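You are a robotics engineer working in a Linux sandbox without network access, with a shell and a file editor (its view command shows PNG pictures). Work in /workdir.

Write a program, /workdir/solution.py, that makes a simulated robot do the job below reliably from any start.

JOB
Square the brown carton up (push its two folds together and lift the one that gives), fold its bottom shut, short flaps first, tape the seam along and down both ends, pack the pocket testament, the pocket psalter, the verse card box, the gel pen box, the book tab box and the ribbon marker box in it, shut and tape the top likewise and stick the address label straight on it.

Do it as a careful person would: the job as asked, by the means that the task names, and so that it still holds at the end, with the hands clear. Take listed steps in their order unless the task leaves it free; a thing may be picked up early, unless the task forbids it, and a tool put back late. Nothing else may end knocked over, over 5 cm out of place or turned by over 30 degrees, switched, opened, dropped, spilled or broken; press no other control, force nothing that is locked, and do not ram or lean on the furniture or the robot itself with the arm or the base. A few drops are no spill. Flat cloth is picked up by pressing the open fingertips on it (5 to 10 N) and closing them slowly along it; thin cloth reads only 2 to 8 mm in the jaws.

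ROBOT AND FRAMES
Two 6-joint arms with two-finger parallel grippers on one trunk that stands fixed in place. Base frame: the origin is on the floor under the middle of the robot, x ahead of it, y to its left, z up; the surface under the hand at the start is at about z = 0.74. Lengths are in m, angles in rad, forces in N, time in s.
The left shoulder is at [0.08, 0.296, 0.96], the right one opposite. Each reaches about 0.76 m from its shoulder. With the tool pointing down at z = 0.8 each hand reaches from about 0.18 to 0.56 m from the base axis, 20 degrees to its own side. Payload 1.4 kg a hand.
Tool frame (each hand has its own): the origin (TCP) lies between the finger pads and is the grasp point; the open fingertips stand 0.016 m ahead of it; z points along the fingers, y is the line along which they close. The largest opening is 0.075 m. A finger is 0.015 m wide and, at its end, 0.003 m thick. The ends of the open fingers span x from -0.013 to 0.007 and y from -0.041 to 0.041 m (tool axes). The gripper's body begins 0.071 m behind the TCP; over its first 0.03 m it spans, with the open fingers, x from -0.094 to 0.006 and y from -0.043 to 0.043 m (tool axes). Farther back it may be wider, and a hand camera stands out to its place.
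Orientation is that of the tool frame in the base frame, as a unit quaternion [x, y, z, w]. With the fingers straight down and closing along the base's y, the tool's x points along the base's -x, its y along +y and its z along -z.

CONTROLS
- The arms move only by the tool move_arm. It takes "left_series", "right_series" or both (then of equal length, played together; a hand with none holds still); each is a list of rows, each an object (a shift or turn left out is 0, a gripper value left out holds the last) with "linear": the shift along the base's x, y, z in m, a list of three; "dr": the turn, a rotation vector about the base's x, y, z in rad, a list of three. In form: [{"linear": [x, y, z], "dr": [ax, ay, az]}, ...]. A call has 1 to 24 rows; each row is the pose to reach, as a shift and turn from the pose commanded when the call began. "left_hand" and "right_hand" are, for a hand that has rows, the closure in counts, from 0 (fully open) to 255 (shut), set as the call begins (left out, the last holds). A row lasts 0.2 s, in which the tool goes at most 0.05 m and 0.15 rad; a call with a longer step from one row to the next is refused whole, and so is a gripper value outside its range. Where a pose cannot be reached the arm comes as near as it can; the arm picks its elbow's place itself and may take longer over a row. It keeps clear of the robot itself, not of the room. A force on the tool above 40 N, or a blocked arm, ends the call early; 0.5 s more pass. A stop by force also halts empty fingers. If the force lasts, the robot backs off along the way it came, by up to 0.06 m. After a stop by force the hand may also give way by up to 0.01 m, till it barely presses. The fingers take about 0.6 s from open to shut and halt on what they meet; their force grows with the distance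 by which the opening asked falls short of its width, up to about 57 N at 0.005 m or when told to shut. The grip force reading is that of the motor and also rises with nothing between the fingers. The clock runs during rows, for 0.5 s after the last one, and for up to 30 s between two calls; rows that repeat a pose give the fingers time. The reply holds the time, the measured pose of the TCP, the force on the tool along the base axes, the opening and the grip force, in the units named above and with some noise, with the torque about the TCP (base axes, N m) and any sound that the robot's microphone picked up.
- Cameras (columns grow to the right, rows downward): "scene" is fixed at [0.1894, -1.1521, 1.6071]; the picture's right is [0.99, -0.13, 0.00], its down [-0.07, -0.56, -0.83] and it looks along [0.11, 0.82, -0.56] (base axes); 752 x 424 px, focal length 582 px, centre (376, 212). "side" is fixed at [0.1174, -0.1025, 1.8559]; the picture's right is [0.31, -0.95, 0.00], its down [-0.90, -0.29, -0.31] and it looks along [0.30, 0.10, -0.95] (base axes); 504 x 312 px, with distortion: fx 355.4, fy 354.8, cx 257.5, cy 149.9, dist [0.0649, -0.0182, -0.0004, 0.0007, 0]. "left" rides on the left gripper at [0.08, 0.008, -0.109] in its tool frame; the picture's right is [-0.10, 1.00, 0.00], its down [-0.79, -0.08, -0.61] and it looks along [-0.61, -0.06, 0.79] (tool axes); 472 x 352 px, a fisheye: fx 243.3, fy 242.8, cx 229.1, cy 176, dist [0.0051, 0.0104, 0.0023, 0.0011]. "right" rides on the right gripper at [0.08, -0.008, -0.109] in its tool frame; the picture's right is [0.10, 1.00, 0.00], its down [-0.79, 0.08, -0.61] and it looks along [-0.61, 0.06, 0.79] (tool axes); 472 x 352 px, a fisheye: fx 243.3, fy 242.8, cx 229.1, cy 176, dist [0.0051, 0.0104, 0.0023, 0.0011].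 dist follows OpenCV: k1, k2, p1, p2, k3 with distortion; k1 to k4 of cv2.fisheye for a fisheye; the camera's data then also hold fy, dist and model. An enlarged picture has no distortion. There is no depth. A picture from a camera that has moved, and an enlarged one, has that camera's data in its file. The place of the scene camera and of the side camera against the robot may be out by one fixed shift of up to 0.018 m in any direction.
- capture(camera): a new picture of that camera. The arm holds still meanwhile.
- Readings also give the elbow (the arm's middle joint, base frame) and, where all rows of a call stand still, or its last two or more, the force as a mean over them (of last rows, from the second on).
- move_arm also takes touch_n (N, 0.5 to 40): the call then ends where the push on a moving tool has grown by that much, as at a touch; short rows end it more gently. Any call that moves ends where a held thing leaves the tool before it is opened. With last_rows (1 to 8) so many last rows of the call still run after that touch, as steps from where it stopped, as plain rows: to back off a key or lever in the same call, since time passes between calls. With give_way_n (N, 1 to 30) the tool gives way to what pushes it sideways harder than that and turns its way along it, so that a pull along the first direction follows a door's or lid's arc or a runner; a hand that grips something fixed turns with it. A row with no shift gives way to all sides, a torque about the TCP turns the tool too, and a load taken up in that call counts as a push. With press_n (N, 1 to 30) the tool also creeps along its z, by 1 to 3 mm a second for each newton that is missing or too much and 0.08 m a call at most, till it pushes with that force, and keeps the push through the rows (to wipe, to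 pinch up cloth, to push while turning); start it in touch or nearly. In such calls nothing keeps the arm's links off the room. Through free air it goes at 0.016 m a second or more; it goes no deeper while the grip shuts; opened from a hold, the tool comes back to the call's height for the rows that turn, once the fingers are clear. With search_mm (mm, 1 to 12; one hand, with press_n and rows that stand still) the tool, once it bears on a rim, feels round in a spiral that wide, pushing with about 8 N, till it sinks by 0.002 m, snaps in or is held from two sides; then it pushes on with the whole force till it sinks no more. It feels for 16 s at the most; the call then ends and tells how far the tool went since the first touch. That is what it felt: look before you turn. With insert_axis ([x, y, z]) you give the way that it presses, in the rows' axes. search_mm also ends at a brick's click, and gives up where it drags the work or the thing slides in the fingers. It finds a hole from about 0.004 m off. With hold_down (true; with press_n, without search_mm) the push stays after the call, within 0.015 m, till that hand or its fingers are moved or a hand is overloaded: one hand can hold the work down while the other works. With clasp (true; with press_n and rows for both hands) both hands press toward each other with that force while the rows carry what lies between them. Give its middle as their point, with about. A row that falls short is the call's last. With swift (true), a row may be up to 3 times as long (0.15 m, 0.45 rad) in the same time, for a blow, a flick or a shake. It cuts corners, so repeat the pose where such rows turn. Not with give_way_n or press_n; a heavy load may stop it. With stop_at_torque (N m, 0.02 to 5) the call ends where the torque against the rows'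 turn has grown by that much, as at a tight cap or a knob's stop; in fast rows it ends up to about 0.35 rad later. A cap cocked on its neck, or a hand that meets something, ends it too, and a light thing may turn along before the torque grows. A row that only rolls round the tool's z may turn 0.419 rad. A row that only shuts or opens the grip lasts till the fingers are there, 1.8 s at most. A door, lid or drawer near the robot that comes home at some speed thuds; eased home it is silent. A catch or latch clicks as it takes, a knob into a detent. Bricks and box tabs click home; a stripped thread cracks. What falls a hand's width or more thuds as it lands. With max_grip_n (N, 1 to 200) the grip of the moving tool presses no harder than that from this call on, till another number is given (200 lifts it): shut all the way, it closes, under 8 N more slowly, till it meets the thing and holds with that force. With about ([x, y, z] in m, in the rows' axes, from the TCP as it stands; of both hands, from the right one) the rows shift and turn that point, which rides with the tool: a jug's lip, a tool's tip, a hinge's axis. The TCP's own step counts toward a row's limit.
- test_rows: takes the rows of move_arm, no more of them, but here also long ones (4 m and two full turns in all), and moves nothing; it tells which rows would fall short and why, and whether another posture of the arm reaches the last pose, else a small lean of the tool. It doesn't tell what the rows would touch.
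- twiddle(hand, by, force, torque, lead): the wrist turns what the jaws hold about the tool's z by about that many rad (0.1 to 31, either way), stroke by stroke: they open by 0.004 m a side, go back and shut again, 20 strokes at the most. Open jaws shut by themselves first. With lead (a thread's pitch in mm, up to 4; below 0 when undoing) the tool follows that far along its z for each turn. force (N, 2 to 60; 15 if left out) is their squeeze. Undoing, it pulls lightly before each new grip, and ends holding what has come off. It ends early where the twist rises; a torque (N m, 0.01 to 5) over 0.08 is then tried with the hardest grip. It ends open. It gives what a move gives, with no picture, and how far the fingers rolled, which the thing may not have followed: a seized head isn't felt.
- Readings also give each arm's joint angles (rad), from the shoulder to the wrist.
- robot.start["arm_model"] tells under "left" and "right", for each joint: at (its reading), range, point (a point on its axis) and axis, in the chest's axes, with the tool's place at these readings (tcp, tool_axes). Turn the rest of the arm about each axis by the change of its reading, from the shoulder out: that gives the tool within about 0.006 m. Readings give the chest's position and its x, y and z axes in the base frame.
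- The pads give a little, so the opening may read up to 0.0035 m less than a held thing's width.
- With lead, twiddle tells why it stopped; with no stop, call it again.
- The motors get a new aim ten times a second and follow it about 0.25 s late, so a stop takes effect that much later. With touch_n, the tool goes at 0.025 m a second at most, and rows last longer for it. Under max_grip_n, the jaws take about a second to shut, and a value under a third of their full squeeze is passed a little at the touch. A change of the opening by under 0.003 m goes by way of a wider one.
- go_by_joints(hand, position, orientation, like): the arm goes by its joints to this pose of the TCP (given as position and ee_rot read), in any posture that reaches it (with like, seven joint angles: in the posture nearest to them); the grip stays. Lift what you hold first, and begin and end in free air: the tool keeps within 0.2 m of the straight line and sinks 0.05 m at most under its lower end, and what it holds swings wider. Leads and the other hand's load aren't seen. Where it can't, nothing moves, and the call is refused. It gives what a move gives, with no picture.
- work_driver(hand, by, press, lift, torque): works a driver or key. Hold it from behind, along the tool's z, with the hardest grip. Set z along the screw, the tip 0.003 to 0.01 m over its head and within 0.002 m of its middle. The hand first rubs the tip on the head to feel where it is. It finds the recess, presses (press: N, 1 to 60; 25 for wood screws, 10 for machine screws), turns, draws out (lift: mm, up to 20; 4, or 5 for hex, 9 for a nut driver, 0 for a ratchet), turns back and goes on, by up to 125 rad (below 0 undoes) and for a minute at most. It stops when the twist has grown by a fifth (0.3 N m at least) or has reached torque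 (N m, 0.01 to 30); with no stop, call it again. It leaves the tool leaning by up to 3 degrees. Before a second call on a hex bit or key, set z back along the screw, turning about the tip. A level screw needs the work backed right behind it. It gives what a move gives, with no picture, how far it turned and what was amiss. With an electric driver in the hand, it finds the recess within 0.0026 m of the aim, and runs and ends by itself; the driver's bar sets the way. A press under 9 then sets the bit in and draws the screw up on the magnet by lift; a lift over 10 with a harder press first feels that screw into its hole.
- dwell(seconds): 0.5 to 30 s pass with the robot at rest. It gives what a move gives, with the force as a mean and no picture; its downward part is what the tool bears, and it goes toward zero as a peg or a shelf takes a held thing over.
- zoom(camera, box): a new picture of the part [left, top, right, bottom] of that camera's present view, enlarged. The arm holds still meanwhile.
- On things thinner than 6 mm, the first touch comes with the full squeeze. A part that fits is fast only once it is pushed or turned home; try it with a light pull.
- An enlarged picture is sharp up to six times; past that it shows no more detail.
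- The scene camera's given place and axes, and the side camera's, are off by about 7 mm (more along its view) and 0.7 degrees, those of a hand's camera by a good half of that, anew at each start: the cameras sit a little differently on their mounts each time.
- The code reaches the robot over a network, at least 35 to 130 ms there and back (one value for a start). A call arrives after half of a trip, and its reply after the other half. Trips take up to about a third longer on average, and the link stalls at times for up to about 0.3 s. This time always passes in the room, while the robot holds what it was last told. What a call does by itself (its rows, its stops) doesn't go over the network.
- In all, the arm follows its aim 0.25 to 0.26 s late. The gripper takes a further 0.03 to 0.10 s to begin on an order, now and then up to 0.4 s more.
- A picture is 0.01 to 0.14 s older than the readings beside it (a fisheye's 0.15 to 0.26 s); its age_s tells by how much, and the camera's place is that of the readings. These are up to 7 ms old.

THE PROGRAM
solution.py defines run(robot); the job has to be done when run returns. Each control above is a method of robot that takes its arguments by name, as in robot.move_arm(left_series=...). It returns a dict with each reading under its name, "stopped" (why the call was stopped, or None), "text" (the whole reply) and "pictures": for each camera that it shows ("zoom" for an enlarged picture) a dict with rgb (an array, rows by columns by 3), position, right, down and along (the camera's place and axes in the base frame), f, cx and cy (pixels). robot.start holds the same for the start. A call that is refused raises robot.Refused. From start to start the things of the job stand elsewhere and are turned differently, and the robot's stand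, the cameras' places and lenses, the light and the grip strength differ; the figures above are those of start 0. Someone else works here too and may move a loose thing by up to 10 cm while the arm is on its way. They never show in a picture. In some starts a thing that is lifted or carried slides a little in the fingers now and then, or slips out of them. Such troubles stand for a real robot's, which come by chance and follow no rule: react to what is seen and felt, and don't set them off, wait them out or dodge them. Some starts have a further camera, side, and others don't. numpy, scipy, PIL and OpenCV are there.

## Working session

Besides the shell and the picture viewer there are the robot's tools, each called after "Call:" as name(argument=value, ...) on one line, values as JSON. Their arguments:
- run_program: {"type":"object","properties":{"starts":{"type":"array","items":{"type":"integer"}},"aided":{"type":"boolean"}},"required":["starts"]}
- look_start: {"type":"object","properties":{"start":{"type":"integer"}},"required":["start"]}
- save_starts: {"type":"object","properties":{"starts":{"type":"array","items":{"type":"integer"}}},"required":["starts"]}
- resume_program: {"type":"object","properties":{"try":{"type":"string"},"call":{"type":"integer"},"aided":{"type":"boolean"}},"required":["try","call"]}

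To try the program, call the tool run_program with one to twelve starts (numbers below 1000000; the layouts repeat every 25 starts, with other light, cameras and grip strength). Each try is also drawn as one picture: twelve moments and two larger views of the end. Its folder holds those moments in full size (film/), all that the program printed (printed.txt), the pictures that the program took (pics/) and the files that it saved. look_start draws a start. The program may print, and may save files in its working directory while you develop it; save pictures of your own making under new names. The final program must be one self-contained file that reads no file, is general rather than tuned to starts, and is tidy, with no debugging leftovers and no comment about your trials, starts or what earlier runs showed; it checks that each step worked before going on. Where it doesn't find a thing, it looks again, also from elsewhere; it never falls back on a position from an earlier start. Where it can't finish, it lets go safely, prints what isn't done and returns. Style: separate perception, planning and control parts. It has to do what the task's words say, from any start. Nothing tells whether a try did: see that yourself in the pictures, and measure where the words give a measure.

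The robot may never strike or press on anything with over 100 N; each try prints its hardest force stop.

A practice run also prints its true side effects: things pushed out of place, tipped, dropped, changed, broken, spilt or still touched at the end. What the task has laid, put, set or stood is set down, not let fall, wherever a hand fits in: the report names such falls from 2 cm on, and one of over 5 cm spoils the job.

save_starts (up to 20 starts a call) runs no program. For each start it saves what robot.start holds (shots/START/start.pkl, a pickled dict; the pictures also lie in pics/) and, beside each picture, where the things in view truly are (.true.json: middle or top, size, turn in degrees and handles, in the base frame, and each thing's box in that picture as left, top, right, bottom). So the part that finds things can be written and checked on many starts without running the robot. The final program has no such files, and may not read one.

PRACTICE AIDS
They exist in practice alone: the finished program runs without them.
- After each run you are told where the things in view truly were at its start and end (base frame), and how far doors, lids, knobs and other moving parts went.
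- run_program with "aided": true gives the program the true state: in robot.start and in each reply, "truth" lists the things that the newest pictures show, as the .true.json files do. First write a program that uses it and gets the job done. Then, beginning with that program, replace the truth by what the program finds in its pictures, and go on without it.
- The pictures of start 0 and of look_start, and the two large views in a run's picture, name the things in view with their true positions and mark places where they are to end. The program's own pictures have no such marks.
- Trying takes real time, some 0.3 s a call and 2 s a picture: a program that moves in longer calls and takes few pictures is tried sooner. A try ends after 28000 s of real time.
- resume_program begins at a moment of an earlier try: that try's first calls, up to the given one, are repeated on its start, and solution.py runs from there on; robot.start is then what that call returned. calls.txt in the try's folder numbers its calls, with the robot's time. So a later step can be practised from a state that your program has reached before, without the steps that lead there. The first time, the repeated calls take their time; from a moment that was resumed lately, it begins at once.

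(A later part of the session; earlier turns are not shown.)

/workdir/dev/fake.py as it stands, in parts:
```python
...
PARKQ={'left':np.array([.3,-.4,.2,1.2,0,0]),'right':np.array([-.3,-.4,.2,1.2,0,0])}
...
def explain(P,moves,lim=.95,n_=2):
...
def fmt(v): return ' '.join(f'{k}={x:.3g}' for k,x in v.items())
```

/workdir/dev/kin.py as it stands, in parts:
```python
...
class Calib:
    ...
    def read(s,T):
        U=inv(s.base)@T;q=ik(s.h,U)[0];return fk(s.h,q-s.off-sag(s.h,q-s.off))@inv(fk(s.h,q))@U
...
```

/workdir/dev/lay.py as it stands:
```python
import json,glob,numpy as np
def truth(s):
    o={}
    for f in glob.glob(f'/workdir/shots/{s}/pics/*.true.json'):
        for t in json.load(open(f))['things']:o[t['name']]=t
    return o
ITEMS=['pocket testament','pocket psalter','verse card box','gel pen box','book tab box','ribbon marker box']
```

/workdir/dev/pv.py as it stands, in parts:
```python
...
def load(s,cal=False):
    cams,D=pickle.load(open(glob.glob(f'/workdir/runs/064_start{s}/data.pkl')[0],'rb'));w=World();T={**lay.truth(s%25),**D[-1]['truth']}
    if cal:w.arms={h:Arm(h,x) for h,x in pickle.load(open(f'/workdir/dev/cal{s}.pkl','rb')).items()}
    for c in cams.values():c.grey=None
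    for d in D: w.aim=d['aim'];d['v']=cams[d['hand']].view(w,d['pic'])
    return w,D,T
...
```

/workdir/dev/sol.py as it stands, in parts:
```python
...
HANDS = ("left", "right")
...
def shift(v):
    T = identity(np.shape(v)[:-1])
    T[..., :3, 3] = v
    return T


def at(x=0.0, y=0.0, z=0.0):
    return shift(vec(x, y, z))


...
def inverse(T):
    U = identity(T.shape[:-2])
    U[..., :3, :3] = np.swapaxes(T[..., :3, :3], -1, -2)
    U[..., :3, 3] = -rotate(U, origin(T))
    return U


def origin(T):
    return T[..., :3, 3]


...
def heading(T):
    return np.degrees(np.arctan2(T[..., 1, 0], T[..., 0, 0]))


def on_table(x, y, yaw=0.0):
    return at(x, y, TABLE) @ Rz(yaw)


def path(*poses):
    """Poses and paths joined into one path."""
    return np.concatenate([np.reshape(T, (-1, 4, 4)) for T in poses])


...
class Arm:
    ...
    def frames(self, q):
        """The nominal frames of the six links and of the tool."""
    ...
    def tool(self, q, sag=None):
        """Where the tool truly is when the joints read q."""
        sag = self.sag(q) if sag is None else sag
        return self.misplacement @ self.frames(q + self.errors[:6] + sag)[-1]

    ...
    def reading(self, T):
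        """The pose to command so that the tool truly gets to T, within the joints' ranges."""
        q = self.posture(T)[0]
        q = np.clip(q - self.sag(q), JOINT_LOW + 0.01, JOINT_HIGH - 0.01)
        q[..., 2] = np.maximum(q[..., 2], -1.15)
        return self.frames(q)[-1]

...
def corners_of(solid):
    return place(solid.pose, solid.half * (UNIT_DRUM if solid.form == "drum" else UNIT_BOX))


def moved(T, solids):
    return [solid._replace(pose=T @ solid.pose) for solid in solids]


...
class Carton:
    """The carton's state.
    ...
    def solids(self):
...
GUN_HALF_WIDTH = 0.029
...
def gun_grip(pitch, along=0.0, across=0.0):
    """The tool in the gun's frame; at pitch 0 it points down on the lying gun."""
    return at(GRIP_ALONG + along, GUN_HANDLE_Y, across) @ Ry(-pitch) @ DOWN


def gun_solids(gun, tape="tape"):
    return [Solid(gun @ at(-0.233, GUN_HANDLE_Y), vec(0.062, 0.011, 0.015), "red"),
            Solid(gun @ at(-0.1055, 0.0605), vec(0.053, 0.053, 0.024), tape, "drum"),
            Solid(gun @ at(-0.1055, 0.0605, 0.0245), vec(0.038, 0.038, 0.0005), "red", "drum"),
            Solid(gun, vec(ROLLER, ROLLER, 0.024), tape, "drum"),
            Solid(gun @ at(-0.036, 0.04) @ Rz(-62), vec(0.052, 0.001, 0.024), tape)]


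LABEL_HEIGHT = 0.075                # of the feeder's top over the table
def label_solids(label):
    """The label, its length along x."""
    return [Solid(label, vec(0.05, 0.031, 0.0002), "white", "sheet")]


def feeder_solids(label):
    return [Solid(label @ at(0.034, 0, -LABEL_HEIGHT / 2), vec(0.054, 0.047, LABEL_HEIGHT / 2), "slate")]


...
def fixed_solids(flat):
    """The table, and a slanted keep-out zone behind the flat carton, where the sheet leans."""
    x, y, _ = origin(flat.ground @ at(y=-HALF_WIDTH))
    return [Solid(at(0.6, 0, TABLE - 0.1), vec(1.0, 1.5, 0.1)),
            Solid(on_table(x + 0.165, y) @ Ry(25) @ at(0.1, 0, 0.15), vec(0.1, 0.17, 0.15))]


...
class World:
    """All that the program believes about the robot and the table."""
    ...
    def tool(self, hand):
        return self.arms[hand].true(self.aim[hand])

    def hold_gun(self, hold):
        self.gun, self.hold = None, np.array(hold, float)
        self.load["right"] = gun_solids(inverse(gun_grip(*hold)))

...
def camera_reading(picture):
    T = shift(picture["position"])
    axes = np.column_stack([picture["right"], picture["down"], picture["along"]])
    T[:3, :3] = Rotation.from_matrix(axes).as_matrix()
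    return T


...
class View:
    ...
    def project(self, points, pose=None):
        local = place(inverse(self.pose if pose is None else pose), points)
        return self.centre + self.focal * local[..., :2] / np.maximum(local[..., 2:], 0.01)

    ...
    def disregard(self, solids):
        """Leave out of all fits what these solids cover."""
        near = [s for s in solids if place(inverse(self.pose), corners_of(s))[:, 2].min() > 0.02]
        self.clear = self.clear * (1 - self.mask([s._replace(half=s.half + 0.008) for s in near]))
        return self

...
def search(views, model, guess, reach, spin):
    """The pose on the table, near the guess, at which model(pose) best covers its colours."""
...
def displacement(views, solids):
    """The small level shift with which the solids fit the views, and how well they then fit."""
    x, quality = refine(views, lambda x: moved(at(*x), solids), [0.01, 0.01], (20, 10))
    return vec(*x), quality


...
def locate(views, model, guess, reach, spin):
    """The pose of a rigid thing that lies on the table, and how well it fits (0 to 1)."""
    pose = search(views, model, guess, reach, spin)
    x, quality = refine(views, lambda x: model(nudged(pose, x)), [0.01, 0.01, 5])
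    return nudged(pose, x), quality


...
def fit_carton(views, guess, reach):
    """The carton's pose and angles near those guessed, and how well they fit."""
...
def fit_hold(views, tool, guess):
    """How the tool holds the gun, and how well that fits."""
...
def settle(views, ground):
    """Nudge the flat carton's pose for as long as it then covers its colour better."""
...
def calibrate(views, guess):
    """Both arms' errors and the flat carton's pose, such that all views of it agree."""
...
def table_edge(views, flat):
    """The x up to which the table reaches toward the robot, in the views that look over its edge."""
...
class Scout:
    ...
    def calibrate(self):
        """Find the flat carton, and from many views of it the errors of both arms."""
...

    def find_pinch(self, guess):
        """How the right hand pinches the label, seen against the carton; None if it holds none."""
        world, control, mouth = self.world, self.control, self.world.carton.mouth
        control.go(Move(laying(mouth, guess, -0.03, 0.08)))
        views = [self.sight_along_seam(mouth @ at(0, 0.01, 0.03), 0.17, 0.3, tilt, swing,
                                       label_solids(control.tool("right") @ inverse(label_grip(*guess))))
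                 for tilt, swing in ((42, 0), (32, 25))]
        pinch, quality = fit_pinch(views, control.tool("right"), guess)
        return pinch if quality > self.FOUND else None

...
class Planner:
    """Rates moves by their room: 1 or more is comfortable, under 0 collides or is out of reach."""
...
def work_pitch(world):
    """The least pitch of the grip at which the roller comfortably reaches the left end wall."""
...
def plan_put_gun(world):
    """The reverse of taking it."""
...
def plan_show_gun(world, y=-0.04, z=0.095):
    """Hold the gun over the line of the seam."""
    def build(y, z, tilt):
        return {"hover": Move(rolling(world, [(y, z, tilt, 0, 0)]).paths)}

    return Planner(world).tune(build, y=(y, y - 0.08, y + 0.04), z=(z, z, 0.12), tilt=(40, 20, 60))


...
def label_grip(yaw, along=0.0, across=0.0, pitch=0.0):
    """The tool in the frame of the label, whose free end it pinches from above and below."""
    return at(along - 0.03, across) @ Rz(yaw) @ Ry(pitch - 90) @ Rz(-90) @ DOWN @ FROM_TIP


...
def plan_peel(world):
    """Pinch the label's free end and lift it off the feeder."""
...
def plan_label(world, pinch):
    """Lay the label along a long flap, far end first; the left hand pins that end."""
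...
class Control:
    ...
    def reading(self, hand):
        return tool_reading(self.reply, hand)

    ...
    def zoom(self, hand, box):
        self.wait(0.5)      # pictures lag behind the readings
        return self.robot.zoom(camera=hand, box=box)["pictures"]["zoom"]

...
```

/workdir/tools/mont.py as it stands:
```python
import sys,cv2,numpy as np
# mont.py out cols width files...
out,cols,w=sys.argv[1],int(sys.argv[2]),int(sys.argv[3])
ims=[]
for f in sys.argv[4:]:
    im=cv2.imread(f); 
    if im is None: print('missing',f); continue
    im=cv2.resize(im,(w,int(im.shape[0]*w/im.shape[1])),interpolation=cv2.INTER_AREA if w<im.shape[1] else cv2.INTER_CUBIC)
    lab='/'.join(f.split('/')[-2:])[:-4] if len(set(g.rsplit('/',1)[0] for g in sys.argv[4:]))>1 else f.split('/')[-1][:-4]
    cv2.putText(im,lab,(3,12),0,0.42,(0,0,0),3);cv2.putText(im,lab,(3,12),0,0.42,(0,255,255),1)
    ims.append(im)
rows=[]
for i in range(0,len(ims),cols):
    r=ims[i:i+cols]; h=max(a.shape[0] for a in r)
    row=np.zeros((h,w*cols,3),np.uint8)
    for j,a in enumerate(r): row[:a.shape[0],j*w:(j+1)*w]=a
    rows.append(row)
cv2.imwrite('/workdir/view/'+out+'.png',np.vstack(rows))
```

View /workdir/view/a.png

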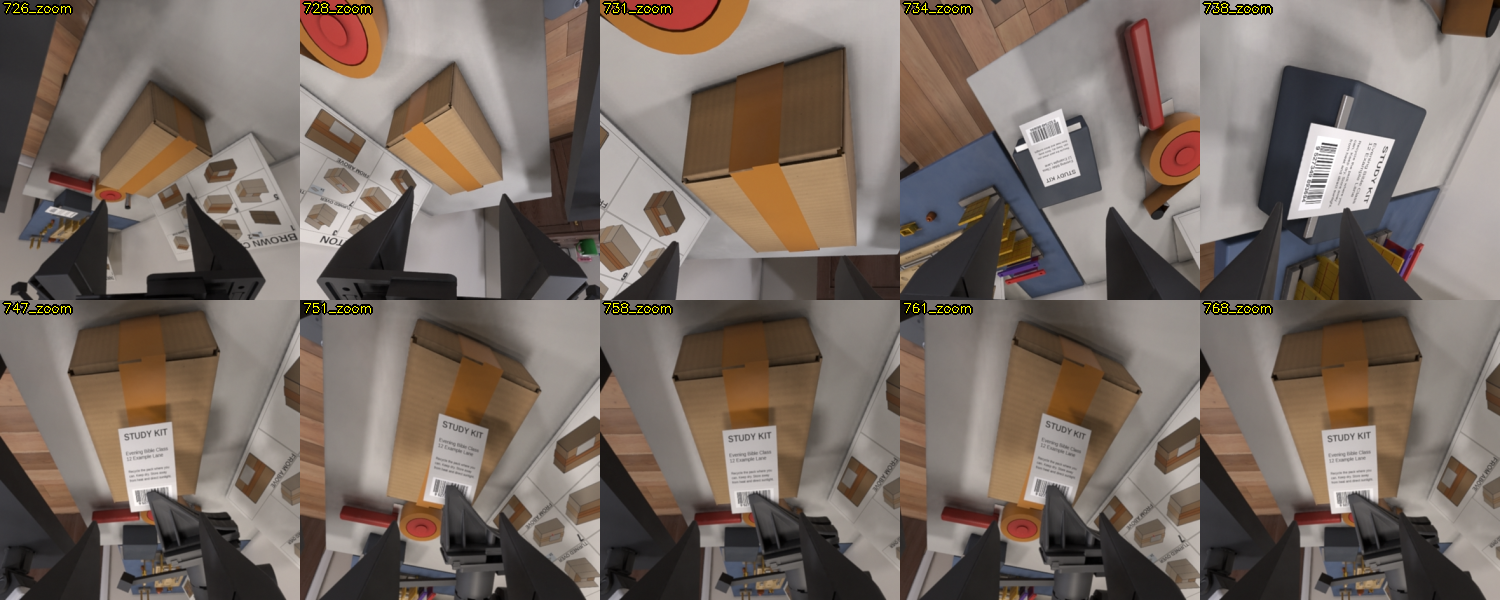

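```bash
cd /workdir && sed -n 1,42p src/42_fitting.py && sed -n 160,181p src/42_fitting.py && grep -n "^def \|^[A-Z]* *=" dev/fake.py | cut -c1-160 && sed -n '/^def work_place/,/^def plan_carry/p' src/52_plan_carton.py
```

```text
def search(views, model, guess, reach, spin):
    """The pose on the table, near the guess, at which model(pose) best covers its colours."""
    rims = {}
    for solid in model(np.eye(4)):
        if solid.colour:
            u = np.linspace(-1, 1, 5)
            rim = UNIT_DRUM[30::4] if solid.form == "drum" else np.vstack(
                [vec(u, -1, 1), vec(u, 1, 1), vec([-1, 1], 0, 1)])
            inner = place(solid.pose, rim * np.maximum(solid.half - 0.002, 0))
            rims[solid.colour] = np.vstack([rims.get(solid.colour, np.zeros((0, 3))), inner])
    points = np.vstack(list(rims.values()))
    middle = points.mean(0) * (1, 1, 0)
    outward = 0.012 + 0.1 * norm(points - middle).max()

    def pose(trials):
        return guess @ shift(middle + trials * (1, 1, 0)) @ Rz(trials[..., 2]) @ shift(-middle)

    def score(trials):
        total, poses = 0.0, pose(trials)
        for view in views:
            for colour, inner in rims.items():
                outer = inner + outward * unit((inner - inner.mean(0)) * (1, 1, 0))
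                vote = (view.shade(colour) - 0.25) * view.clear
                total += (sample(vote, view.project(place(poses, inner))).sum(1)
                          - 0.5 * sample(view.shade(colour), view.project(place(poses, outer))).sum(1))
        return total

    random, limit = np.random.default_rng(0), np.array([reach, reach, spin])
    trials = random.uniform(-limit, limit, (1 + int(80 * reach), 1000, 3))
    leads = np.vstack(trials)[np.argsort(np.hstack([score(batch) for batch in trials]))[-50:]]
    for spread in (0.015, 0.01, 0.007, 0.005, 0.003, 0.002):
        steps = random.normal(0, spread * np.array([1, 1, 20 / outward]), (15, *leads.shape))
        trials = np.clip([leads, *(leads + steps)], -limit, limit)
        scores = score(np.vstack(trials)).reshape(len(trials), -1)
        leads = trials[scores.argmax(0), np.arange(len(leads))]
    return pose(leads[scores.max(0).argmax()])


# Points of a model's outline, as weights of its corners, with the edges found for them.
Edges = namedtuple("Edges", "weights pixels normals sought")


def fit_hold(views, tool, guess):
    """How the tool holds the gun, and how well that fits."""
    def model(hold):
        return gun_solids(tool @ inverse(gun_grip(*hold)), "card")      # gloss makes the roll pale

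    trials = [guess + (pitch, along, 0) for pitch in range(-40, 31, 4) for along in (-0.015, 0, 0.015)]
    hold = max(trials, key=lambda trial: agreement(views, model(trial)))
    x, quality = refine(views, lambda x: model(hold + x), [3, 0.004, 0.002])
    return hold + x, quality


def fit_pinch(views, tool, guess):
    """How the tool pinches the label, which may droop, and how well that fits."""
    def model(x):
        return label_solids(tool @ inverse(label_grip(*x)))

    trials = [np.r_[guess, droop] + (yaw, 0, 0, 0) for yaw in range(-30, 31, 3) for droop in (-20, -10, 0, 10)]
    rough = max(trials, key=lambda trial: agreement(views, model(trial)))
    x, quality = refine(views, lambda x: model(rough + x), [5, 0.004, 0.004, 5], (25, 12, 6))
    return (rough + x)[:3], quality


6:PARKQ={'left':np.array([.3,-.4,.2,1.2,0,0]),'right':np.array([-.3,-.4,.2,1.2,0,0])}
7:def world(s,seed=None):
17:def explain(P,moves,lim=.95,n_=2):
33:def fmt(v): return ' '.join(f'{k}={x:.3g}' for k,x in v.items())
def work_place(world, tumbles):
    """The ranges of x, y and yaw in which the hands and the tape gun reach all of the carton."""
    slack = np.array([0, -1, 1]) * (1 if tumbles % 2 else 3)
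    x = np.clip(np.clip(WORK_X[tumbles], *world.zone[:2]) + 0.015 * slack, *world.zone[:2])
    best_y = WORK_Y - 0.7 * max(x[0] - WORK_X[tumbles], 0)
    y = np.clip(np.clip(best_y, *world.zone[2:]) + (0, 0.015, 0.03) * slack, *world.zone[2:])
    return dict(x=x, y=y, yaw=np.interp(y[0], [-0.12, -0.05, 0.03], [1, 4, 8.5]) + 3 * slack)


def destination(plan):
    return on_table(*(plan.values[key] for key in ("x", "y", "yaw")))


def stands_firm(world):
    """Whether the carton keeps off the table's edge, over which a push would tip it."""
    return place(world.carton.ground, vec(-HALF_WIDTH, [-0.085, 0.085]))[:, 0].min() > world.table_edge


def at_work_place(world, leeway):
    ground = world.carton.ground
    ranges = np.array(list(work_place(world, world.carton.tumbles).values()))
    now = np.r_[origin(ground)[:2], heading(ground)]
    astray = np.abs(now - np.clip(now, ranges[:, 1], ranges[:, 2]))
    return stands_firm(world) and np.all(astray / leeway < (0.018, 0.025, 5))


def plan_carry(world, tumbles):
```

```bash
cd /workdir && sed -n 7,16p dev/fake.py && tools/py - <<'E'
from fake import *
import pickle,glob
# worlds at step 16 of earlier runs
for f in sorted(glob.glob('/workdir/runs/100_start*/snap16.pkl'))[:1]+glob.glob('/workdir/runs/094_start400/snap16.pkl'):
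    w=pickle.load(open(f,'rb'))[3]['world']
    w.table_edge=.2
    print(f,origin(w.carton.ground),heading(w.carton.ground))
w.feeder=on_table(.327,-.439,-4)@at(z=LABEL_HEIGHT)
for x in (.39,.398,.402):
  for y in(-.01,):
    w.carton=replace(w.carton,ground=on_table(x,y,4))
    w.load={}
    p=plan_peel(w);print(x,'peel',round(p.room,2),fmt(p.values),explain(Planner(w),p.moves))
    for d in(-8,0,8):
        pinch=np.array([p.values['yaw']+d,0,0]);w.load['right']=label_solids(inverse(label_grip(*pinch)));w.opening['right']=0
        q=plan_label(w,pinch);print('   ',d,round(q.room,2),fmt(q.values),explain(Planner(w),q.moves))
E
```

```text
def world(s,seed=None):
    t=lay.truth(s);w=World();c=t['brown carton']
    if seed is not None:
        r=np.random.default_rng(seed);w.arms={h:Arm(h,r.normal(0,.8,18)*Arm.ERROR_SPREAD) for h in HANDS}
    w.carton=Carton(on_table(*c['centre'][:2],c['yaw']+90));w.fixed=fixed_solids(w.carton)
    w.items={n:on_table(*t[n]['centre'][:2],t[n]['yaw']+90) for n in ITEMS}
    l=t['address label'];w.feeder=shift(l['centre'])@Rz(l['yaw']+90)
    w.gun=pickle.load(open('/workdir/dev/guns.pkl','rb'))[s] if s!=14 else at(.5,-.33,.769)
    for h in HANDS:w.aim[h]=w.arms[h].frames(PARKQ[h])[-1]
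    return w
/workdir/runs/100_start455/snap16.pkl [ 0.41 -0.02  0.74] -3.5137613842451008
/workdir/runs/094_start400/snap16.pkl [ 0.381 -0.015  0.74 ] -0.5612570360171588
0.39 peel 0.16 pitch=48 yaw=-10.5 enter:r.joint[0]=0.88[-61  -9  80 -14 -27  53] enter:r.free[0]=0.16(body/stand)
    -8 0.32 lean=41.6 forward=0.0798 pin:arms[1]=0.45 open:arms[0]=0.32
    0 0.29 lean=41.6 forward=0.0562 pin:arms[1]=0.42 open:arms[0]=0.29
    8 0.28 lean=41.9 forward=-0.0974 pin:arms[1]=0.41 open:arms[0]=0.28
0.398 peel 0.16 pitch=48 yaw=-10.4 enter:r.joint[0]=0.90[-61  -9  80 -14 -28  53] enter:r.free[0]=0.16(body/stand)
    -8 0.31 lean=41.8 forward=0.113 pin:arms[1]=0.45 open:arms[0]=0.31
    0 0.29 lean=41.7 forward=-0.00027 pin:arms[1]=0.42 open:arms[0]=0.29
    8 0.28 lean=42 forward=-0.00298 lay:r.free[2]=0.63(body/fixed) pin:arms[1]=0.41
0.402 peel 0.81 pitch=48 yaw=19.8 enter:r.free[0]=0.81(body/stand)
    -8 0.33 lean=41.8 forward=-0.198 lay:r.work[2]=0.84(body/carton) pin:arms[1]=0.45
    0 -0.16 lean=41.5 forward=0 lay:r.free[2]=0.45(L3/fixed) lay:r.work[2]=-0.16(body/carton)
    8 -2.47 lean=41.5 forward=0.148 hover:r.joint[0]=-1.58[ 22  61 -45  97 -54  -8] lay:r.joint[0]=-0.05[ 22  63 -38  88 -54  -8]
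```

```bash
cd /workdir && grep -h -E "plan (label|peel)|find_pinch" runs/09[49]_start*/log.txt runs/100_start*/log.txt | cut -c1-110 | awk '{printf "%s%s",$0,(/plan label/?"\n":" |")}' | sed 's/ plan //g;s/[0-9.]*s //g;s/find_pinch//;s/  */ /g' | cut -c1-190 | head -30
```

```text
peel -0.24 pitch=48 yaw=-12.1 enter:r.free[0]=-0.24(body/stand) |peel 0.41 pitch=46.4 yaw=16.9 enter:r.free[0]=0.41(body/stand) | *693 17.0 -> [12.2 -2.6 0.2] q 0.82@5 0.81@2 1.00 |label -0.
peel 0.99 pitch=33.2 yaw=0 |peel 1.25 pitch=36.5 yaw=21.5 | *716 21.0 -> [21. 0.3 -3.4] q 0.77@6 0.68@2 0.63 |label -0.34 lean=40.8 forward=0.322 lay:r.work[2]=-0.34(body/carton)
peel -0.07 pitch=48 yaw=-12.3 enter:r.free[0]=-0.07(body/stand) |peel 0.47 pitch=48 yaw=16.2 enter:r.free[0]=0.47(body/stand) | *697 16.0 -> [ 7.2 -4.7 3.1] q 0.82@4 0.68@3 0.76 |label 0.32 
peel 2.89 pitch=30 yaw=0 |peel 2.89 pitch=30 yaw=0 | *680 0.0 -> [ 0.6 -0.2 -3. ] q 0.86@4 0.68@2 0.69 |label 0.27 lean=40.4 forward=0.322 open:arms[0]=0.27
peel 1.53 pitch=30 yaw=0 |peel 1.53 pitch=30 yaw=0 | *857 0.0 -> [-0.1 -2.6 -1.2] q 0.70@3 0.79@2 0.68 |label 0.28 lean=41.1 forward=-0.285 lay:r.free[2]=0.28(load/packed) open:arms[0]=0.32
peel -0.05 pitch=48 yaw=0 enter:r.free[0]=-0.05(body/stand) |peel 0.24 pitch=48 yaw=22.1 enter:r.free[0]=0.24(body/stand) | *668 22.0 -> [16. -0.2 -1.4] q 0.69@6 0.76@1 0.84 |label 0.21 lean
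peel 2.89 pitch=30 yaw=0 |peel 2.89 pitch=30 yaw=0 |peel 2.89 pitch=30 yaw=0 |peel 2.89 pitch=30 yaw=0 | *830 0.0 -> [ 1.5 -1.7 -0. ] q 0.83@4 0.71@2 0.66 |label 0.31 lean=40.7 forward=-0.28
peel 2.89 pitch=30 yaw=0 |peel 2.89 pitch=30 yaw=0 | *755 0.0 -> [ 1.3 1. -6.3] q 0.85@5 0.72@4 0.75 |label 0.26 lean=41.9 forward=0 open:arms[0]=0.26
peel 1.13 pitch=39.7 yaw=0 |peel 0.97 pitch=33.3 yaw=10.1 | *696 0.0 -> [-0.1 -7.4 -1. ] q 0.77@5 0.71@3 0.77 |label 0.29 lean=39.4 forward=0.42 open:arms[0]=0.34 out:r.free[0]=0.29(load/pac
peel 0.14 pitch=48 yaw=0 enter:r.free[0]=0.14(body/stand) |peel 0.71 pitch=48 yaw=23.8 enter:r.free[0]=0.71(body/stand) | *671 24.0 -> [19.5 -1.4 1.8] q 0.78@4 0.71@1 1.00 |label -0.19 lean=
peel 0.66 pitch=48 yaw=-6.47 enter:r.free[0]=0.66(cam/stand) |peel 0.84 pitch=48 yaw=10.4 enter:r.free[1]=0.84(cam/stand) | *678 10.0 -> [ 0.3 -1.9 -4.3] q 0.86@3 0.85@1 0.90 |label 0.27 lea
peel 1.39 pitch=43 yaw=0 |peel 1.13 pitch=40.7 yaw=0.225 | *708 0.0 -> [ 0.8 0.3 -2.7] q 0.85@4 0.76@3 0.93 |label 0.28 lean=41.1 forward=0.1 open:arms[0]=0.28
peel 1.24 pitch=33.7 yaw=-2.69 |peel 1.39 pitch=35.8 yaw=0 | *707 0.0 -> [ 1.1 -6.6 0.9] q 0.72@6 0.72@2 0.94 |label 0.31 lean=40.5 forward=0.242 open:arms[0]=0.36 out:r.free[0]=0.31(load/pa
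peel 1.32 pitch=29.2 yaw=-10.2 |peel 0.96 pitch=33.5 yaw=14.5 | *671 -10.0 -> [-8.1 -1.9 -0.7] q 0.81@4 0.83@4 0.77 |label 0.31 lean=41.7 forward=-0.638 open:arms[0]=0.31
peel 0.95 pitch=32.5 yaw=0 |peel 1.45 pitch=37.8 yaw=0 | *702 0.0 -> [-0.1 -2.2 -1.4] q 0.68@6 0.82@5 0.92 |label 0.29 lean=39.8 forward=0.517 open:arms[0]=0.29
peel 0.82 pitch=45.8 yaw=0 enter:r.free[0]=0.82(body/stand) |peel 1.03 pitch=44.7 yaw=9.21 | *699 9.0 -> [ 4.2 0.7 -2.7] q 0.76@5 0.66@2 0.87 |label 0.35 lean=44.8 forward=-0.463 pin:arms[1]
peel 0.47 pitch=48 yaw=0 enter:r.free[0]=0.47(body/stand) |peel 0.74 pitch=48 yaw=13.4 enter:r.free[0]=0.74(body/stand) | *708 13.0 -> [ 6.2 -1. -7. ] q 0.81@3 0.71@1 0.96 |label 0.33 lean=4
peel 0.91 pitch=44.2 yaw=-1.31 |peel 0.77 pitch=43.3 yaw=0 later:r.free[1]=0.77(body/fixed) | *718 -1.0 -> [-0.6 0.1 -1. ] q 0.82@4 0.76@2 0.97 |label -0.01 lean=40.7 forward=0.225 lay:r.fre
peel 1.50 pitch=30 yaw=0 |peel 1.50 pitch=30 yaw=0 | *666 0.0 -> [ 0.2 0.4 -0.1] q 0.80@6 0.70@3 0.91 |label 0.27 lean=39.8 forward=0.399 open:arms[0]=0.27
peel 0.59 pitch=44.2 yaw=0 enter:r.free[0]=0.59(cam/stand) |peel 0.90 pitch=47.7 yaw=2.6 | *738 3.0 -> [ 0.2 -7. 1.4] q 0.81@7 0.80@3 0.92 |label -1.09 lean=40.4 forward=0.0417 out:r.free[0]
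 *750 0.0 -> [ 0.2 -7.4 0.9] q 0.81@6 0.63@4 0.93 |label -1.10 lean=40.4 forward=-0.138 out:r.free[0]=-1.10(load/packed)
 *762 0.0 -> [ 0.2 -7.3 0.7] q 0.82@7 0.75@2 0.79 |label -1.10 lean=40.5 forward=-0.2 out:r.free[0]=-1.10(load/packed)
peel 1.11 pitch=40.6 yaw=-0.518 |peel 1.18 pitch=41.4 yaw=0 | *686 0.0 -> [ 0.4 -2.6 -3.5] q 0.89@4 0.80@3 0.92 |label 0.30 lean=39.9 forward=0.356 open:arms[0]=0.30
peel 2.89 pitch=30 yaw=0 |peel 2.89 pitch=30 yaw=0 | *675 0.0 -> [ 0.4 -6.6 -0.7] q 0.75@4 0.64@2 0.82 |label 0.33 lean=39.7 forward=0.491 open:arms[0]=0.33
peel 2.07 pitch=30 yaw=0 |peel 2.07 pitch=30 yaw=0 | *675 0.0 -> [ 0.5 -3.8 -2.7] q 0.85@4 0.76@2 0.80 |label 0.31 lean=40.5 forward=0.241 open:arms[0]=0.31
peel 0.95 pitch=32.8 yaw=0 |peel 1.39 pitch=37.5 yaw=0 | *670 0.0 -> [ 0.5 -1.9 2.9] q 0.65@5 0.76@3 0.91 |label 0.30 lean=40 forward=0.428 open:arms[0]=0.30
peel 1.03 pitch=39.3 yaw=0 |peel 1.25 pitch=41 yaw=0.174 | *675 0.0 -> [ 1.8 -6.8 -2. ] q 0.75@6 0.76@3 0.83 |label 0.35 lean=40.4 forward=0.507 open:arms[0]=0.35
peel 2.89 pitch=30 yaw=0 |peel 2.89 pitch=30 yaw=0 | *678 0.0 -> [ 1. -3.2 -4.5] q 0.86@6 0.78@2 0.66 |label 0.30 lean=40.5 forward=0.272 open:arms[0]=0.30
peel 2.70 pitch=30 yaw=0 |peel 2.70 pitch=30 yaw=0 | *676 0.0 -> [ 0.4 -6.2 -3.1] q 0.86@6 0.78@3 0.91 |label 0.33 lean=40.7 forward=0.394 open:arms[0]=0.33
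peel 2.89 pitch=30 yaw=0 |peel 2.89 pitch=30 yaw=0 | *771 0.0 -> [ 0.7 -4.4 -2.9] q 0.72@3 0.74@0 0.78 |label 0.31 lean=41.7 forward=0.00507 open:arms[0]=0.31
```

```bash
cd /workdir && for s in 501 504; do echo == $s; awk '$1>262 && $1<312' runs/101_start$s/calls.txt | awk '{printf "%s:%d:%s ", $1,$2,substr($4,1,2)} END{print ""}'; done; grep -h -B2 "right hand): the held thing left" runs/09[49]_start*/log.txt runs/100_start*/log.txt runs/08*/log.txt | grep -v "^  !" | cut -c1-130 | head -30; P() { for n in "${@:2}"; do printf "runs/101_start$1/pics/%03d_zoom.png " $n; done; }; ls runs/101_start501/pics | grep -E "^(2[89]|3[0-5]).*png" | cut -c1-3 | tr '\n' ' '; echo; ls runs/101_start504/pics | grep -E "^(2[89]|3[0-5]).*png" | cut -c1-3 | tr '\n' ' '
```

```text
== 501
263:595:mo 264:597:mo 265:600:mo 266:601:mo 267:603:mo 268:608:mo 269:613:mo 270:615:mo 271:616:dw 272:616:zo 273:620:mo 274:621:dw 275:621:zo 276:629:mo 277:631:mo 278:633:dw 279:633:zo 280:635:mo 281:636:dw 282:636:zo 283:639:mo 284:645:mo 285:648:mo 286:649:mo 287:655:mo 288:656:mo 289:658:dw 290:660:mo 291:660:go 292:661:go 293:662:mo 294:667:mo 295:668:dw 296:668:zo 297:669:dw 298:669:zo 299:672:mo 300:673:dw 301:673:zo 302:677:mo 303:678:dw 304:679:zo 305:682:mo 306:683:dw 307:683:zo 308:688:mo 309:689:dw 310:689:zo 311:695:dw 
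== 504
263:575:mo 264:577:mo 265:578:dw 266:578:zo 267:581:mo 268:582:dw 269:582:zo 270:590:mo 271:593:mo 272:594:dw 273:594:zo 274:597:mo 275:598:dw 276:598:zo 277:602:mo 278:606:mo 279:609:mo 280:611:mo 281:616:mo 282:618:mo 283:620:dw 284:621:mo 285:622:go 286:623:go 287:624:mo 288:627:mo 289:628:dw 290:628:zo 291:629:dw 292:629:zo 293:632:mo 294:634:dw 295:634:zo 296:638:mo 297:639:dw 298:639:zo 299:642:mo 300:643:dw 301:643:zo 302:647:mo 303:648:dw 304:648:zo 305:651:dw 306:652:go 307:653:go 308:654:mo 309:656:dw 310:656:zo 311:658:mo 
  #757 None r:e[ -6   0 -16] F[ 0  0 -2] w=0.0237 ROLL[ 175 -173 -106] t-3 d[12  7  5]T65  | carton[0.483, -0.185, 0.792] y-93.0 t
  #758 put_gun.swivel r:e[138   5 202] F[-3  1 -2] ROLL[ 167 -171  -99] t-3 d[ 34 -46 -70]T90  | carton[0.483, -0.185, 0.792] y-93
put the tape gun back: stopped in row 4 (right hand): the held thing left the tool; the commanded pose is now the measured one
281 316 319 323 327 341 344 347 350 353 356 
310 314 318 321 336 338 341 344 347 350 357 
```

```bash
cd /workdir && P() { for n in "${@:2}"; do printf "runs/101_start$1/pics/%03d_zoom.png " $n; done; }; python3 tools/mont.py a 5 300 $(P 501 323 327 344 350 353) $(P 504 318 321 338 344 347)
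```

```text
(no output)
```

View /workdir/view/a.png

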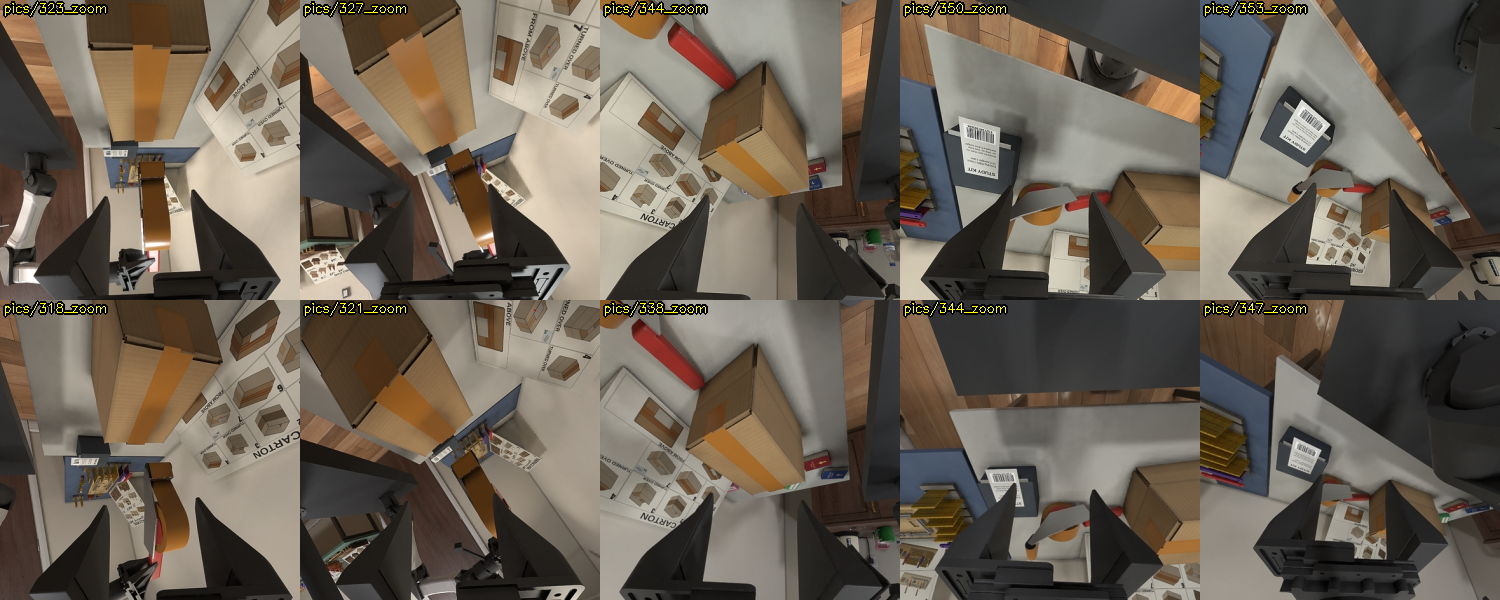

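```bash
cd /workdir && python3 - <<'E'
import glob,re
R=[]
for f in sorted(glob.glob('runs/09[49]_start*/log.txt')+glob.glob('runs/100_start*/log.txt')):
    L=open(f).read().splitlines()
    for i,l in enumerate(L):
        m=re.search(r'plan put_gun (\S+) \S+ pitch=(\S+) rear=(\S+) slide=(\S+) lag=(\S+)',l)
        if m:
            h=[x for x in L[i-4:i] if 'find_hold' in x]
            T=[re.search(r'F\[(.*?)\].*d\[(.*?)\]T(\d+)',x) for x in L[i+1:i+5] if re.search('land|None|swivel',x)][:3]
            R.append((int(T[1][3]) if len(T)>1 and T[1] else 0,f[14:17]+' p%3.0f r%.0f s%.3f l%.1f'%tuple(map(float,m.groups()[1:]))+' hold '+(' '.join(h[0].split()[2:5]) if h else '-')+' '+' '.join(f"Fz{t[1].split()[2]} dz{t[2].split()[2]} T{t[3]};" if t else '-' for t in T)))
R.sort(reverse=True)
print(len(R),[a for a,_ in R])
for a,b in R[:14]:print(b)
print()
for a,b in R:
    if int(b[:3])%25 in(1,4):print(b)
E
```

```text
69 [95, 78, 72, 72, 71, 71, 71, 71, 70, 70, 70, 70, 70, 69, 69, 69, 68, 68, 68, 68, 68, 68, 68, 68, 68, 68, 68, 67, 67, 67, 67, 67, 67, 67, 67, 67, 67, 67, 67, 67, 67, 67, 67, 66, 66, 66, 66, 66, 66, 66, 66, 66, 66, 66, 65, 65, 65, 65, 65, 64, 64, 64, 63, 63, 63, 63, 62, 61, 60]
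449 p -7 r68 s0.030 l1.3 hold 146 -7 -20 Fz0 dz206 T95; Fz-3 dz205 T95; Fz14 dz70 T6;
421 p 20 r75 s0.030 l1.0 hold 170 2 -18 Fz4 dz-4 T78; Fz3 dz-4 T78; Fz8 dz65 T0;
440 p -5 r71 s0.054 l1.1 hold 164 3 -21 Fz3 dz1 T72; Fz1 dz1 T72; Fz7 dz42 T2;
418 p 20 r66 s0.000 l1.0 hold 154 -1 8 Fz1 dz9 T72; Fz2 dz9 T72; Fz6 dz69 T4;
468 p 20 r66 s0.000 l1.0 hold 150 -8 -7 Fz2 dz2 T71; Fz3 dz2 T71; Fz9 dz91 T4;
442 p -2 r71 s-0.000 l1.0 hold 166 2 -21 Fz-4 dz1 T71; Fz-2 dz1 T71; Fz6 dz45 T5;
407 p 20 r66 s0.000 l1.0 hold 144 -1 -0 Fz1 dz8 T71; Fz1 dz8 T71; Fz12 dz89 T6;
404 p 12 r70 s-0.005 l1.0 hold 147 -4 -19 Fz-1 dz4 T71; Fz-1 dz4 T71; Fz7 dz91 T5;
472 p 20 r66 s0.000 l1.0 hold 148 -23 -10 Fz2 dz1 T70; Fz0 dz1 T70; Fz7 dz104 T2;
472 p 20 r66 s0.000 l1.0 hold 147 -0 -12 Fz2 dz0 T70; Fz2 dz0 T70; Fz8 dz85 T1;
418 p 20 r66 s0.000 l1.0 hold 152 -11 -0 Fz1 dz8 T70; Fz2 dz8 T70; Fz8 dz87 T5;
416 p 20 r66 s0.000 l1.0 hold 151 -3 -7 Fz1 dz6 T70; Fz1 dz6 T70; Fz8 dz86 T4;
408 p-21 r66 s-0.018 l1.0 hold 143 3 -1 Fz2 dz3 T71; Fz-1 dz3 T70; Fz26 dz22 T0;
449 p -7 r68 s0.021 l1.1 hold 150 -4 -21 Fz2 dz2 T69; Fz2 dz2 T69; Fz10 dz66 T6;

404 p 12 r70 s-0.005 l1.0 hold 147 -4 -19 Fz-1 dz4 T71; Fz-1 dz4 T71; Fz7 dz91 T5;
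404 p 12 r66 s-0.001 l1.1 hold 153 -6 -17 Fz3 dz3 T69; Fz2 dz3 T68; Fz13 dz86 T6;
426 p 20 r66 s0.000 l1.0 hold 158 3 -14 Fz3 dz1 T67; Fz0 dz1 T67; Fz8 dz81 T5;
426 p 20 r66 s0.000 l1.0 hold 160 4 -21 Fz1 dz-1 T66; Fz-4 dz-1 T66; Fz6 dz80 T3;
```

```bash
cd /workdir && cat runs/101_start501/pics/323_zoom.json | tr -d ' \n' | cut -c1-500; echo; sed -n 236,263p src/42_fitting.py; ls shots | head -3; ls runs/100_start452/*.pkl | head -3
```

```text
{"position":[0.3146,0.3128,1.1393],"right":[0.9725,0.2218,0.0726],"down":[-0.0618,-0.0555,0.9965],"along":[0.225,-0.9735,-0.0403],"f":260.0,"cx":233.9,"cy":331.5,"age_s":0.171}

def calibrate(views, guess):
    """Both arms' errors and the flat carton's pose, such that all views of it agree."""
    spread = np.r_[Arm.ERROR_SPREAD, Arm.ERROR_SPREAD, 0.1, 0.1, 20]

    def unpack(x):
        return {"left": Arm("left", x[:18]), "right": Arm("right", x[18:36])}, nudged(guess, x[36:])

    def residuals(x):
        arms, ground = unpack(x)
        corners = all_corners(flat_solids(ground))
        misfits = np.concatenate([misfit(view, found, corners, view.pose_on(arms[view.hand]))
                                  for view, found in zip(views, edges)])
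        return np.r_[0.3 * misfits / (1 + (4 * misfits / reach) ** 2) ** 0.4, x / spread]

    x = np.zeros(len(spread))
    grounds = [settle([view], guess) for view in views]
    for reach in (25, 14, 7, 4, 3):
        edges = [find_edges(view, flat_solids(ground), reach) for view, ground in zip(views, grounds)]
        x = least_squares(residuals, x, x_scale=spread, max_nfev=8).x
        arms, ground = unpack(x)
        grounds = [ground] * len(views)
        for view in views:
            view.pose = view.pose_on(arms[view.hand])
    corners = all_corners(flat_solids(ground))
    qualities = [(np.abs(misfit(view, found, corners)) < 2).sum() / max(found.sought, 25)
                 for view, found in zip(views, edges)]
    return arms, ground, np.array(qualities)

0
1
10
runs/100_start452/see_0064_calibrate.pkl
runs/100_start452/see_0067_find_gun.pkl
runs/100_start452/see_0070_find_label.pkl
```

```bash
cd /workdir && cat > dev/offline.py <<'E'
"""views of an unaided run's saved pictures"""
from fake import *
import json,glob,os,pickle
def load(d,n,kind='zoom'):
    f=f'/workdir/runs/{d}/pics/{n:03d}_{kind}';p=json.load(open(f+'.json'));p['rgb']=cv2.imread(f+'.png')[:,:,::-1].copy();return p
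def numbers(d):return sorted(int(os.path.basename(f).split('_')[0]) for f in glob.glob(f'/workdir/runs/{d}/pics/*zoom.png'))
class Off:
    def __init__(s,d):
        s.d=d;s.cams=pickle.load(open('/workdir/runs/100_start455/snap01.pkl','rb'))[2]
        f=f'/workdir/runs/{d}/off.pkl'
        if os.path.exists(f):s.w,s.cams=pickle.load(open(f,'rb'));return
        for c in s.cams.values():c.grey=None
        s.w=w=World();N=numbers(d)
        wide=[s.view(N[0],'right'),s.view(N[1],'left')]
        g=settle(wide,search(wide,flat_solids,on_table(.41,.03),.2,40))
        V=[s.view(n,HANDS[i>8]) for i,n in enumerate(N[2:20])]
        w.arms,g,q=calibrate(V,g);w.carton=Carton(g);w.fixed,w.table_edge=fixed_solids(w.carton),table_edge(V,w.carton)
        x,y,_=origin(g);w.zone=(w.table_edge+.1,x+.06,min(y-.1,.02),y-.01)
        w.gun=w.gun_home=locate([s.view(N[20],'right')],gun_solids,on_table(x+.14,y-.4)@at(z=GUN_HALF_WIDTH),.15,50)[0]
        v=[s.view(N[21],'right')];w.feeder=locate(v,label_solids,search(v,lambda t:label_solids(t)+feeder_solids(t),on_table(x,y-.5)@at(z=LABEL_HEIGHT),.15,30),.012,6)[0]
        print(d,'q',q.round(1).min());pickle.dump((w,s.cams),open(f,'wb'))
    def view(s,n,hand):
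        p=load(s.d,n);w=s.w
        for h in HANDS:w.aim[h]=w.arms[h].frames(PARKQ[h]*(3,1,1,1,1,1))[-1]
        w.aim[hand]=camera_reading(p)@inverse(s.cams[hand].mount)
        v=s.cams[hand].view(w,p);v.raw=p['rgb'];return v
def draw(v,solids,name,col=(0,255,0)):
    im=getattr(v,'im',None)
    if im is None:im=v.im=np.ascontiguousarray(v.raw[:,:,::-1])
    for so in solids:cv2.polylines(im,[cv2.convexHull(np.int32(v.project(corners_of(so))))],True,col,1)
    cv2.imwrite(f'/workdir/view/o_{name}.png',im)
E
rm -f view/o_*; time tools/py - <<'E'
from offline import *
for d,ns,c,ns0 in(('101_start501',(323,327),(.42,.02,8),(316,319)),('101_start504',(318,321),(.41,-.02,4),(310,314))):
    o=Off(d);w=o.w
    print('home',origin(w.gun_home),heading(w.gun_home),'feeder',origin(w.feeder))
    w.carton,q=fit_carton([o.view(n,'left') for n in ns0],Carton(on_table(*c),1,90,(90,)*4),.08);print('carton',origin(w.carton.ground),heading(w.carton.ground),q)
    p=work_pitch(w);w.hold_gun((p-4,0,0));w.opening['right']=.022
    V=[o.view(n,'left') for n in ns];tool=path(plan_show_gun(w).moves['hover'].paths['right'])[-1]
    for v in V:v.pose=shift(-displacement([copy(v).disregard(moved(tool,w.load['right']))],w.carton.solids())[0])@v.pose;v.disregard(w.carton.solids())
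    h,q=fit_hold(V,tool,w.hold);print('pitch',p,'hold',h,q)
    for v,n in zip(V,ns):draw(v,gun_solids(tool@inverse(gun_grip(*h))),d[-3:]+str(n))
    w.aim['right']=w.arms['right'].reading(tool);w.aim['left']=w.arms['left'].frames(PARKQ['left'])[-1]
    for k in range(3):
        pl=plan_put_gun(w);print(round(pl.room,2),fmt(pl.values),explain(Planner(replace(w,load={})),pl.moves))
E
python3 tools/mont.py a 4 370 view/o_*
```

```text
101_start501 q 0.6
home [ 0.565 -0.274  0.769] 3.3451142117202766 feeder [ 0.328 -0.376  0.815]
carton [0.386 0.029 0.74 ] 6.960839586185825 0.8613861386138614
pitch 164 hold [162.999  -0.016   0.005] 0.4860335195530726
1.07 pitch=18.3 rear=65.5 slide=0 lag=1.03 
1.37 pitch=14.8 rear=67.1 slide=0 lag=1.01 
1.04 pitch=18 rear=66 slide=-0.00333 lag=1 
101_start504 q 0.6
home [ 0.567 -0.322  0.769] 3.6136655477580053 feeder [ 0.331 -0.424  0.815]
carton [0.393 0.004 0.74 ] 6.769021406881393 0.8877952755905512
pitch 160 hold [161.075  -0.02   -0.008] 0.2608695652173913
1.7 pitch=9.98 rear=68.5 slide=0.00782 lag=1 
0.97 pitch=19.6 rear=66.6 slide=0 lag=1.07 
1.35 pitch=13 rear=66 slide=-0.0114 lag=1 
real	0m17.683s
user	0m15.997s
sys	0m0.435s
```

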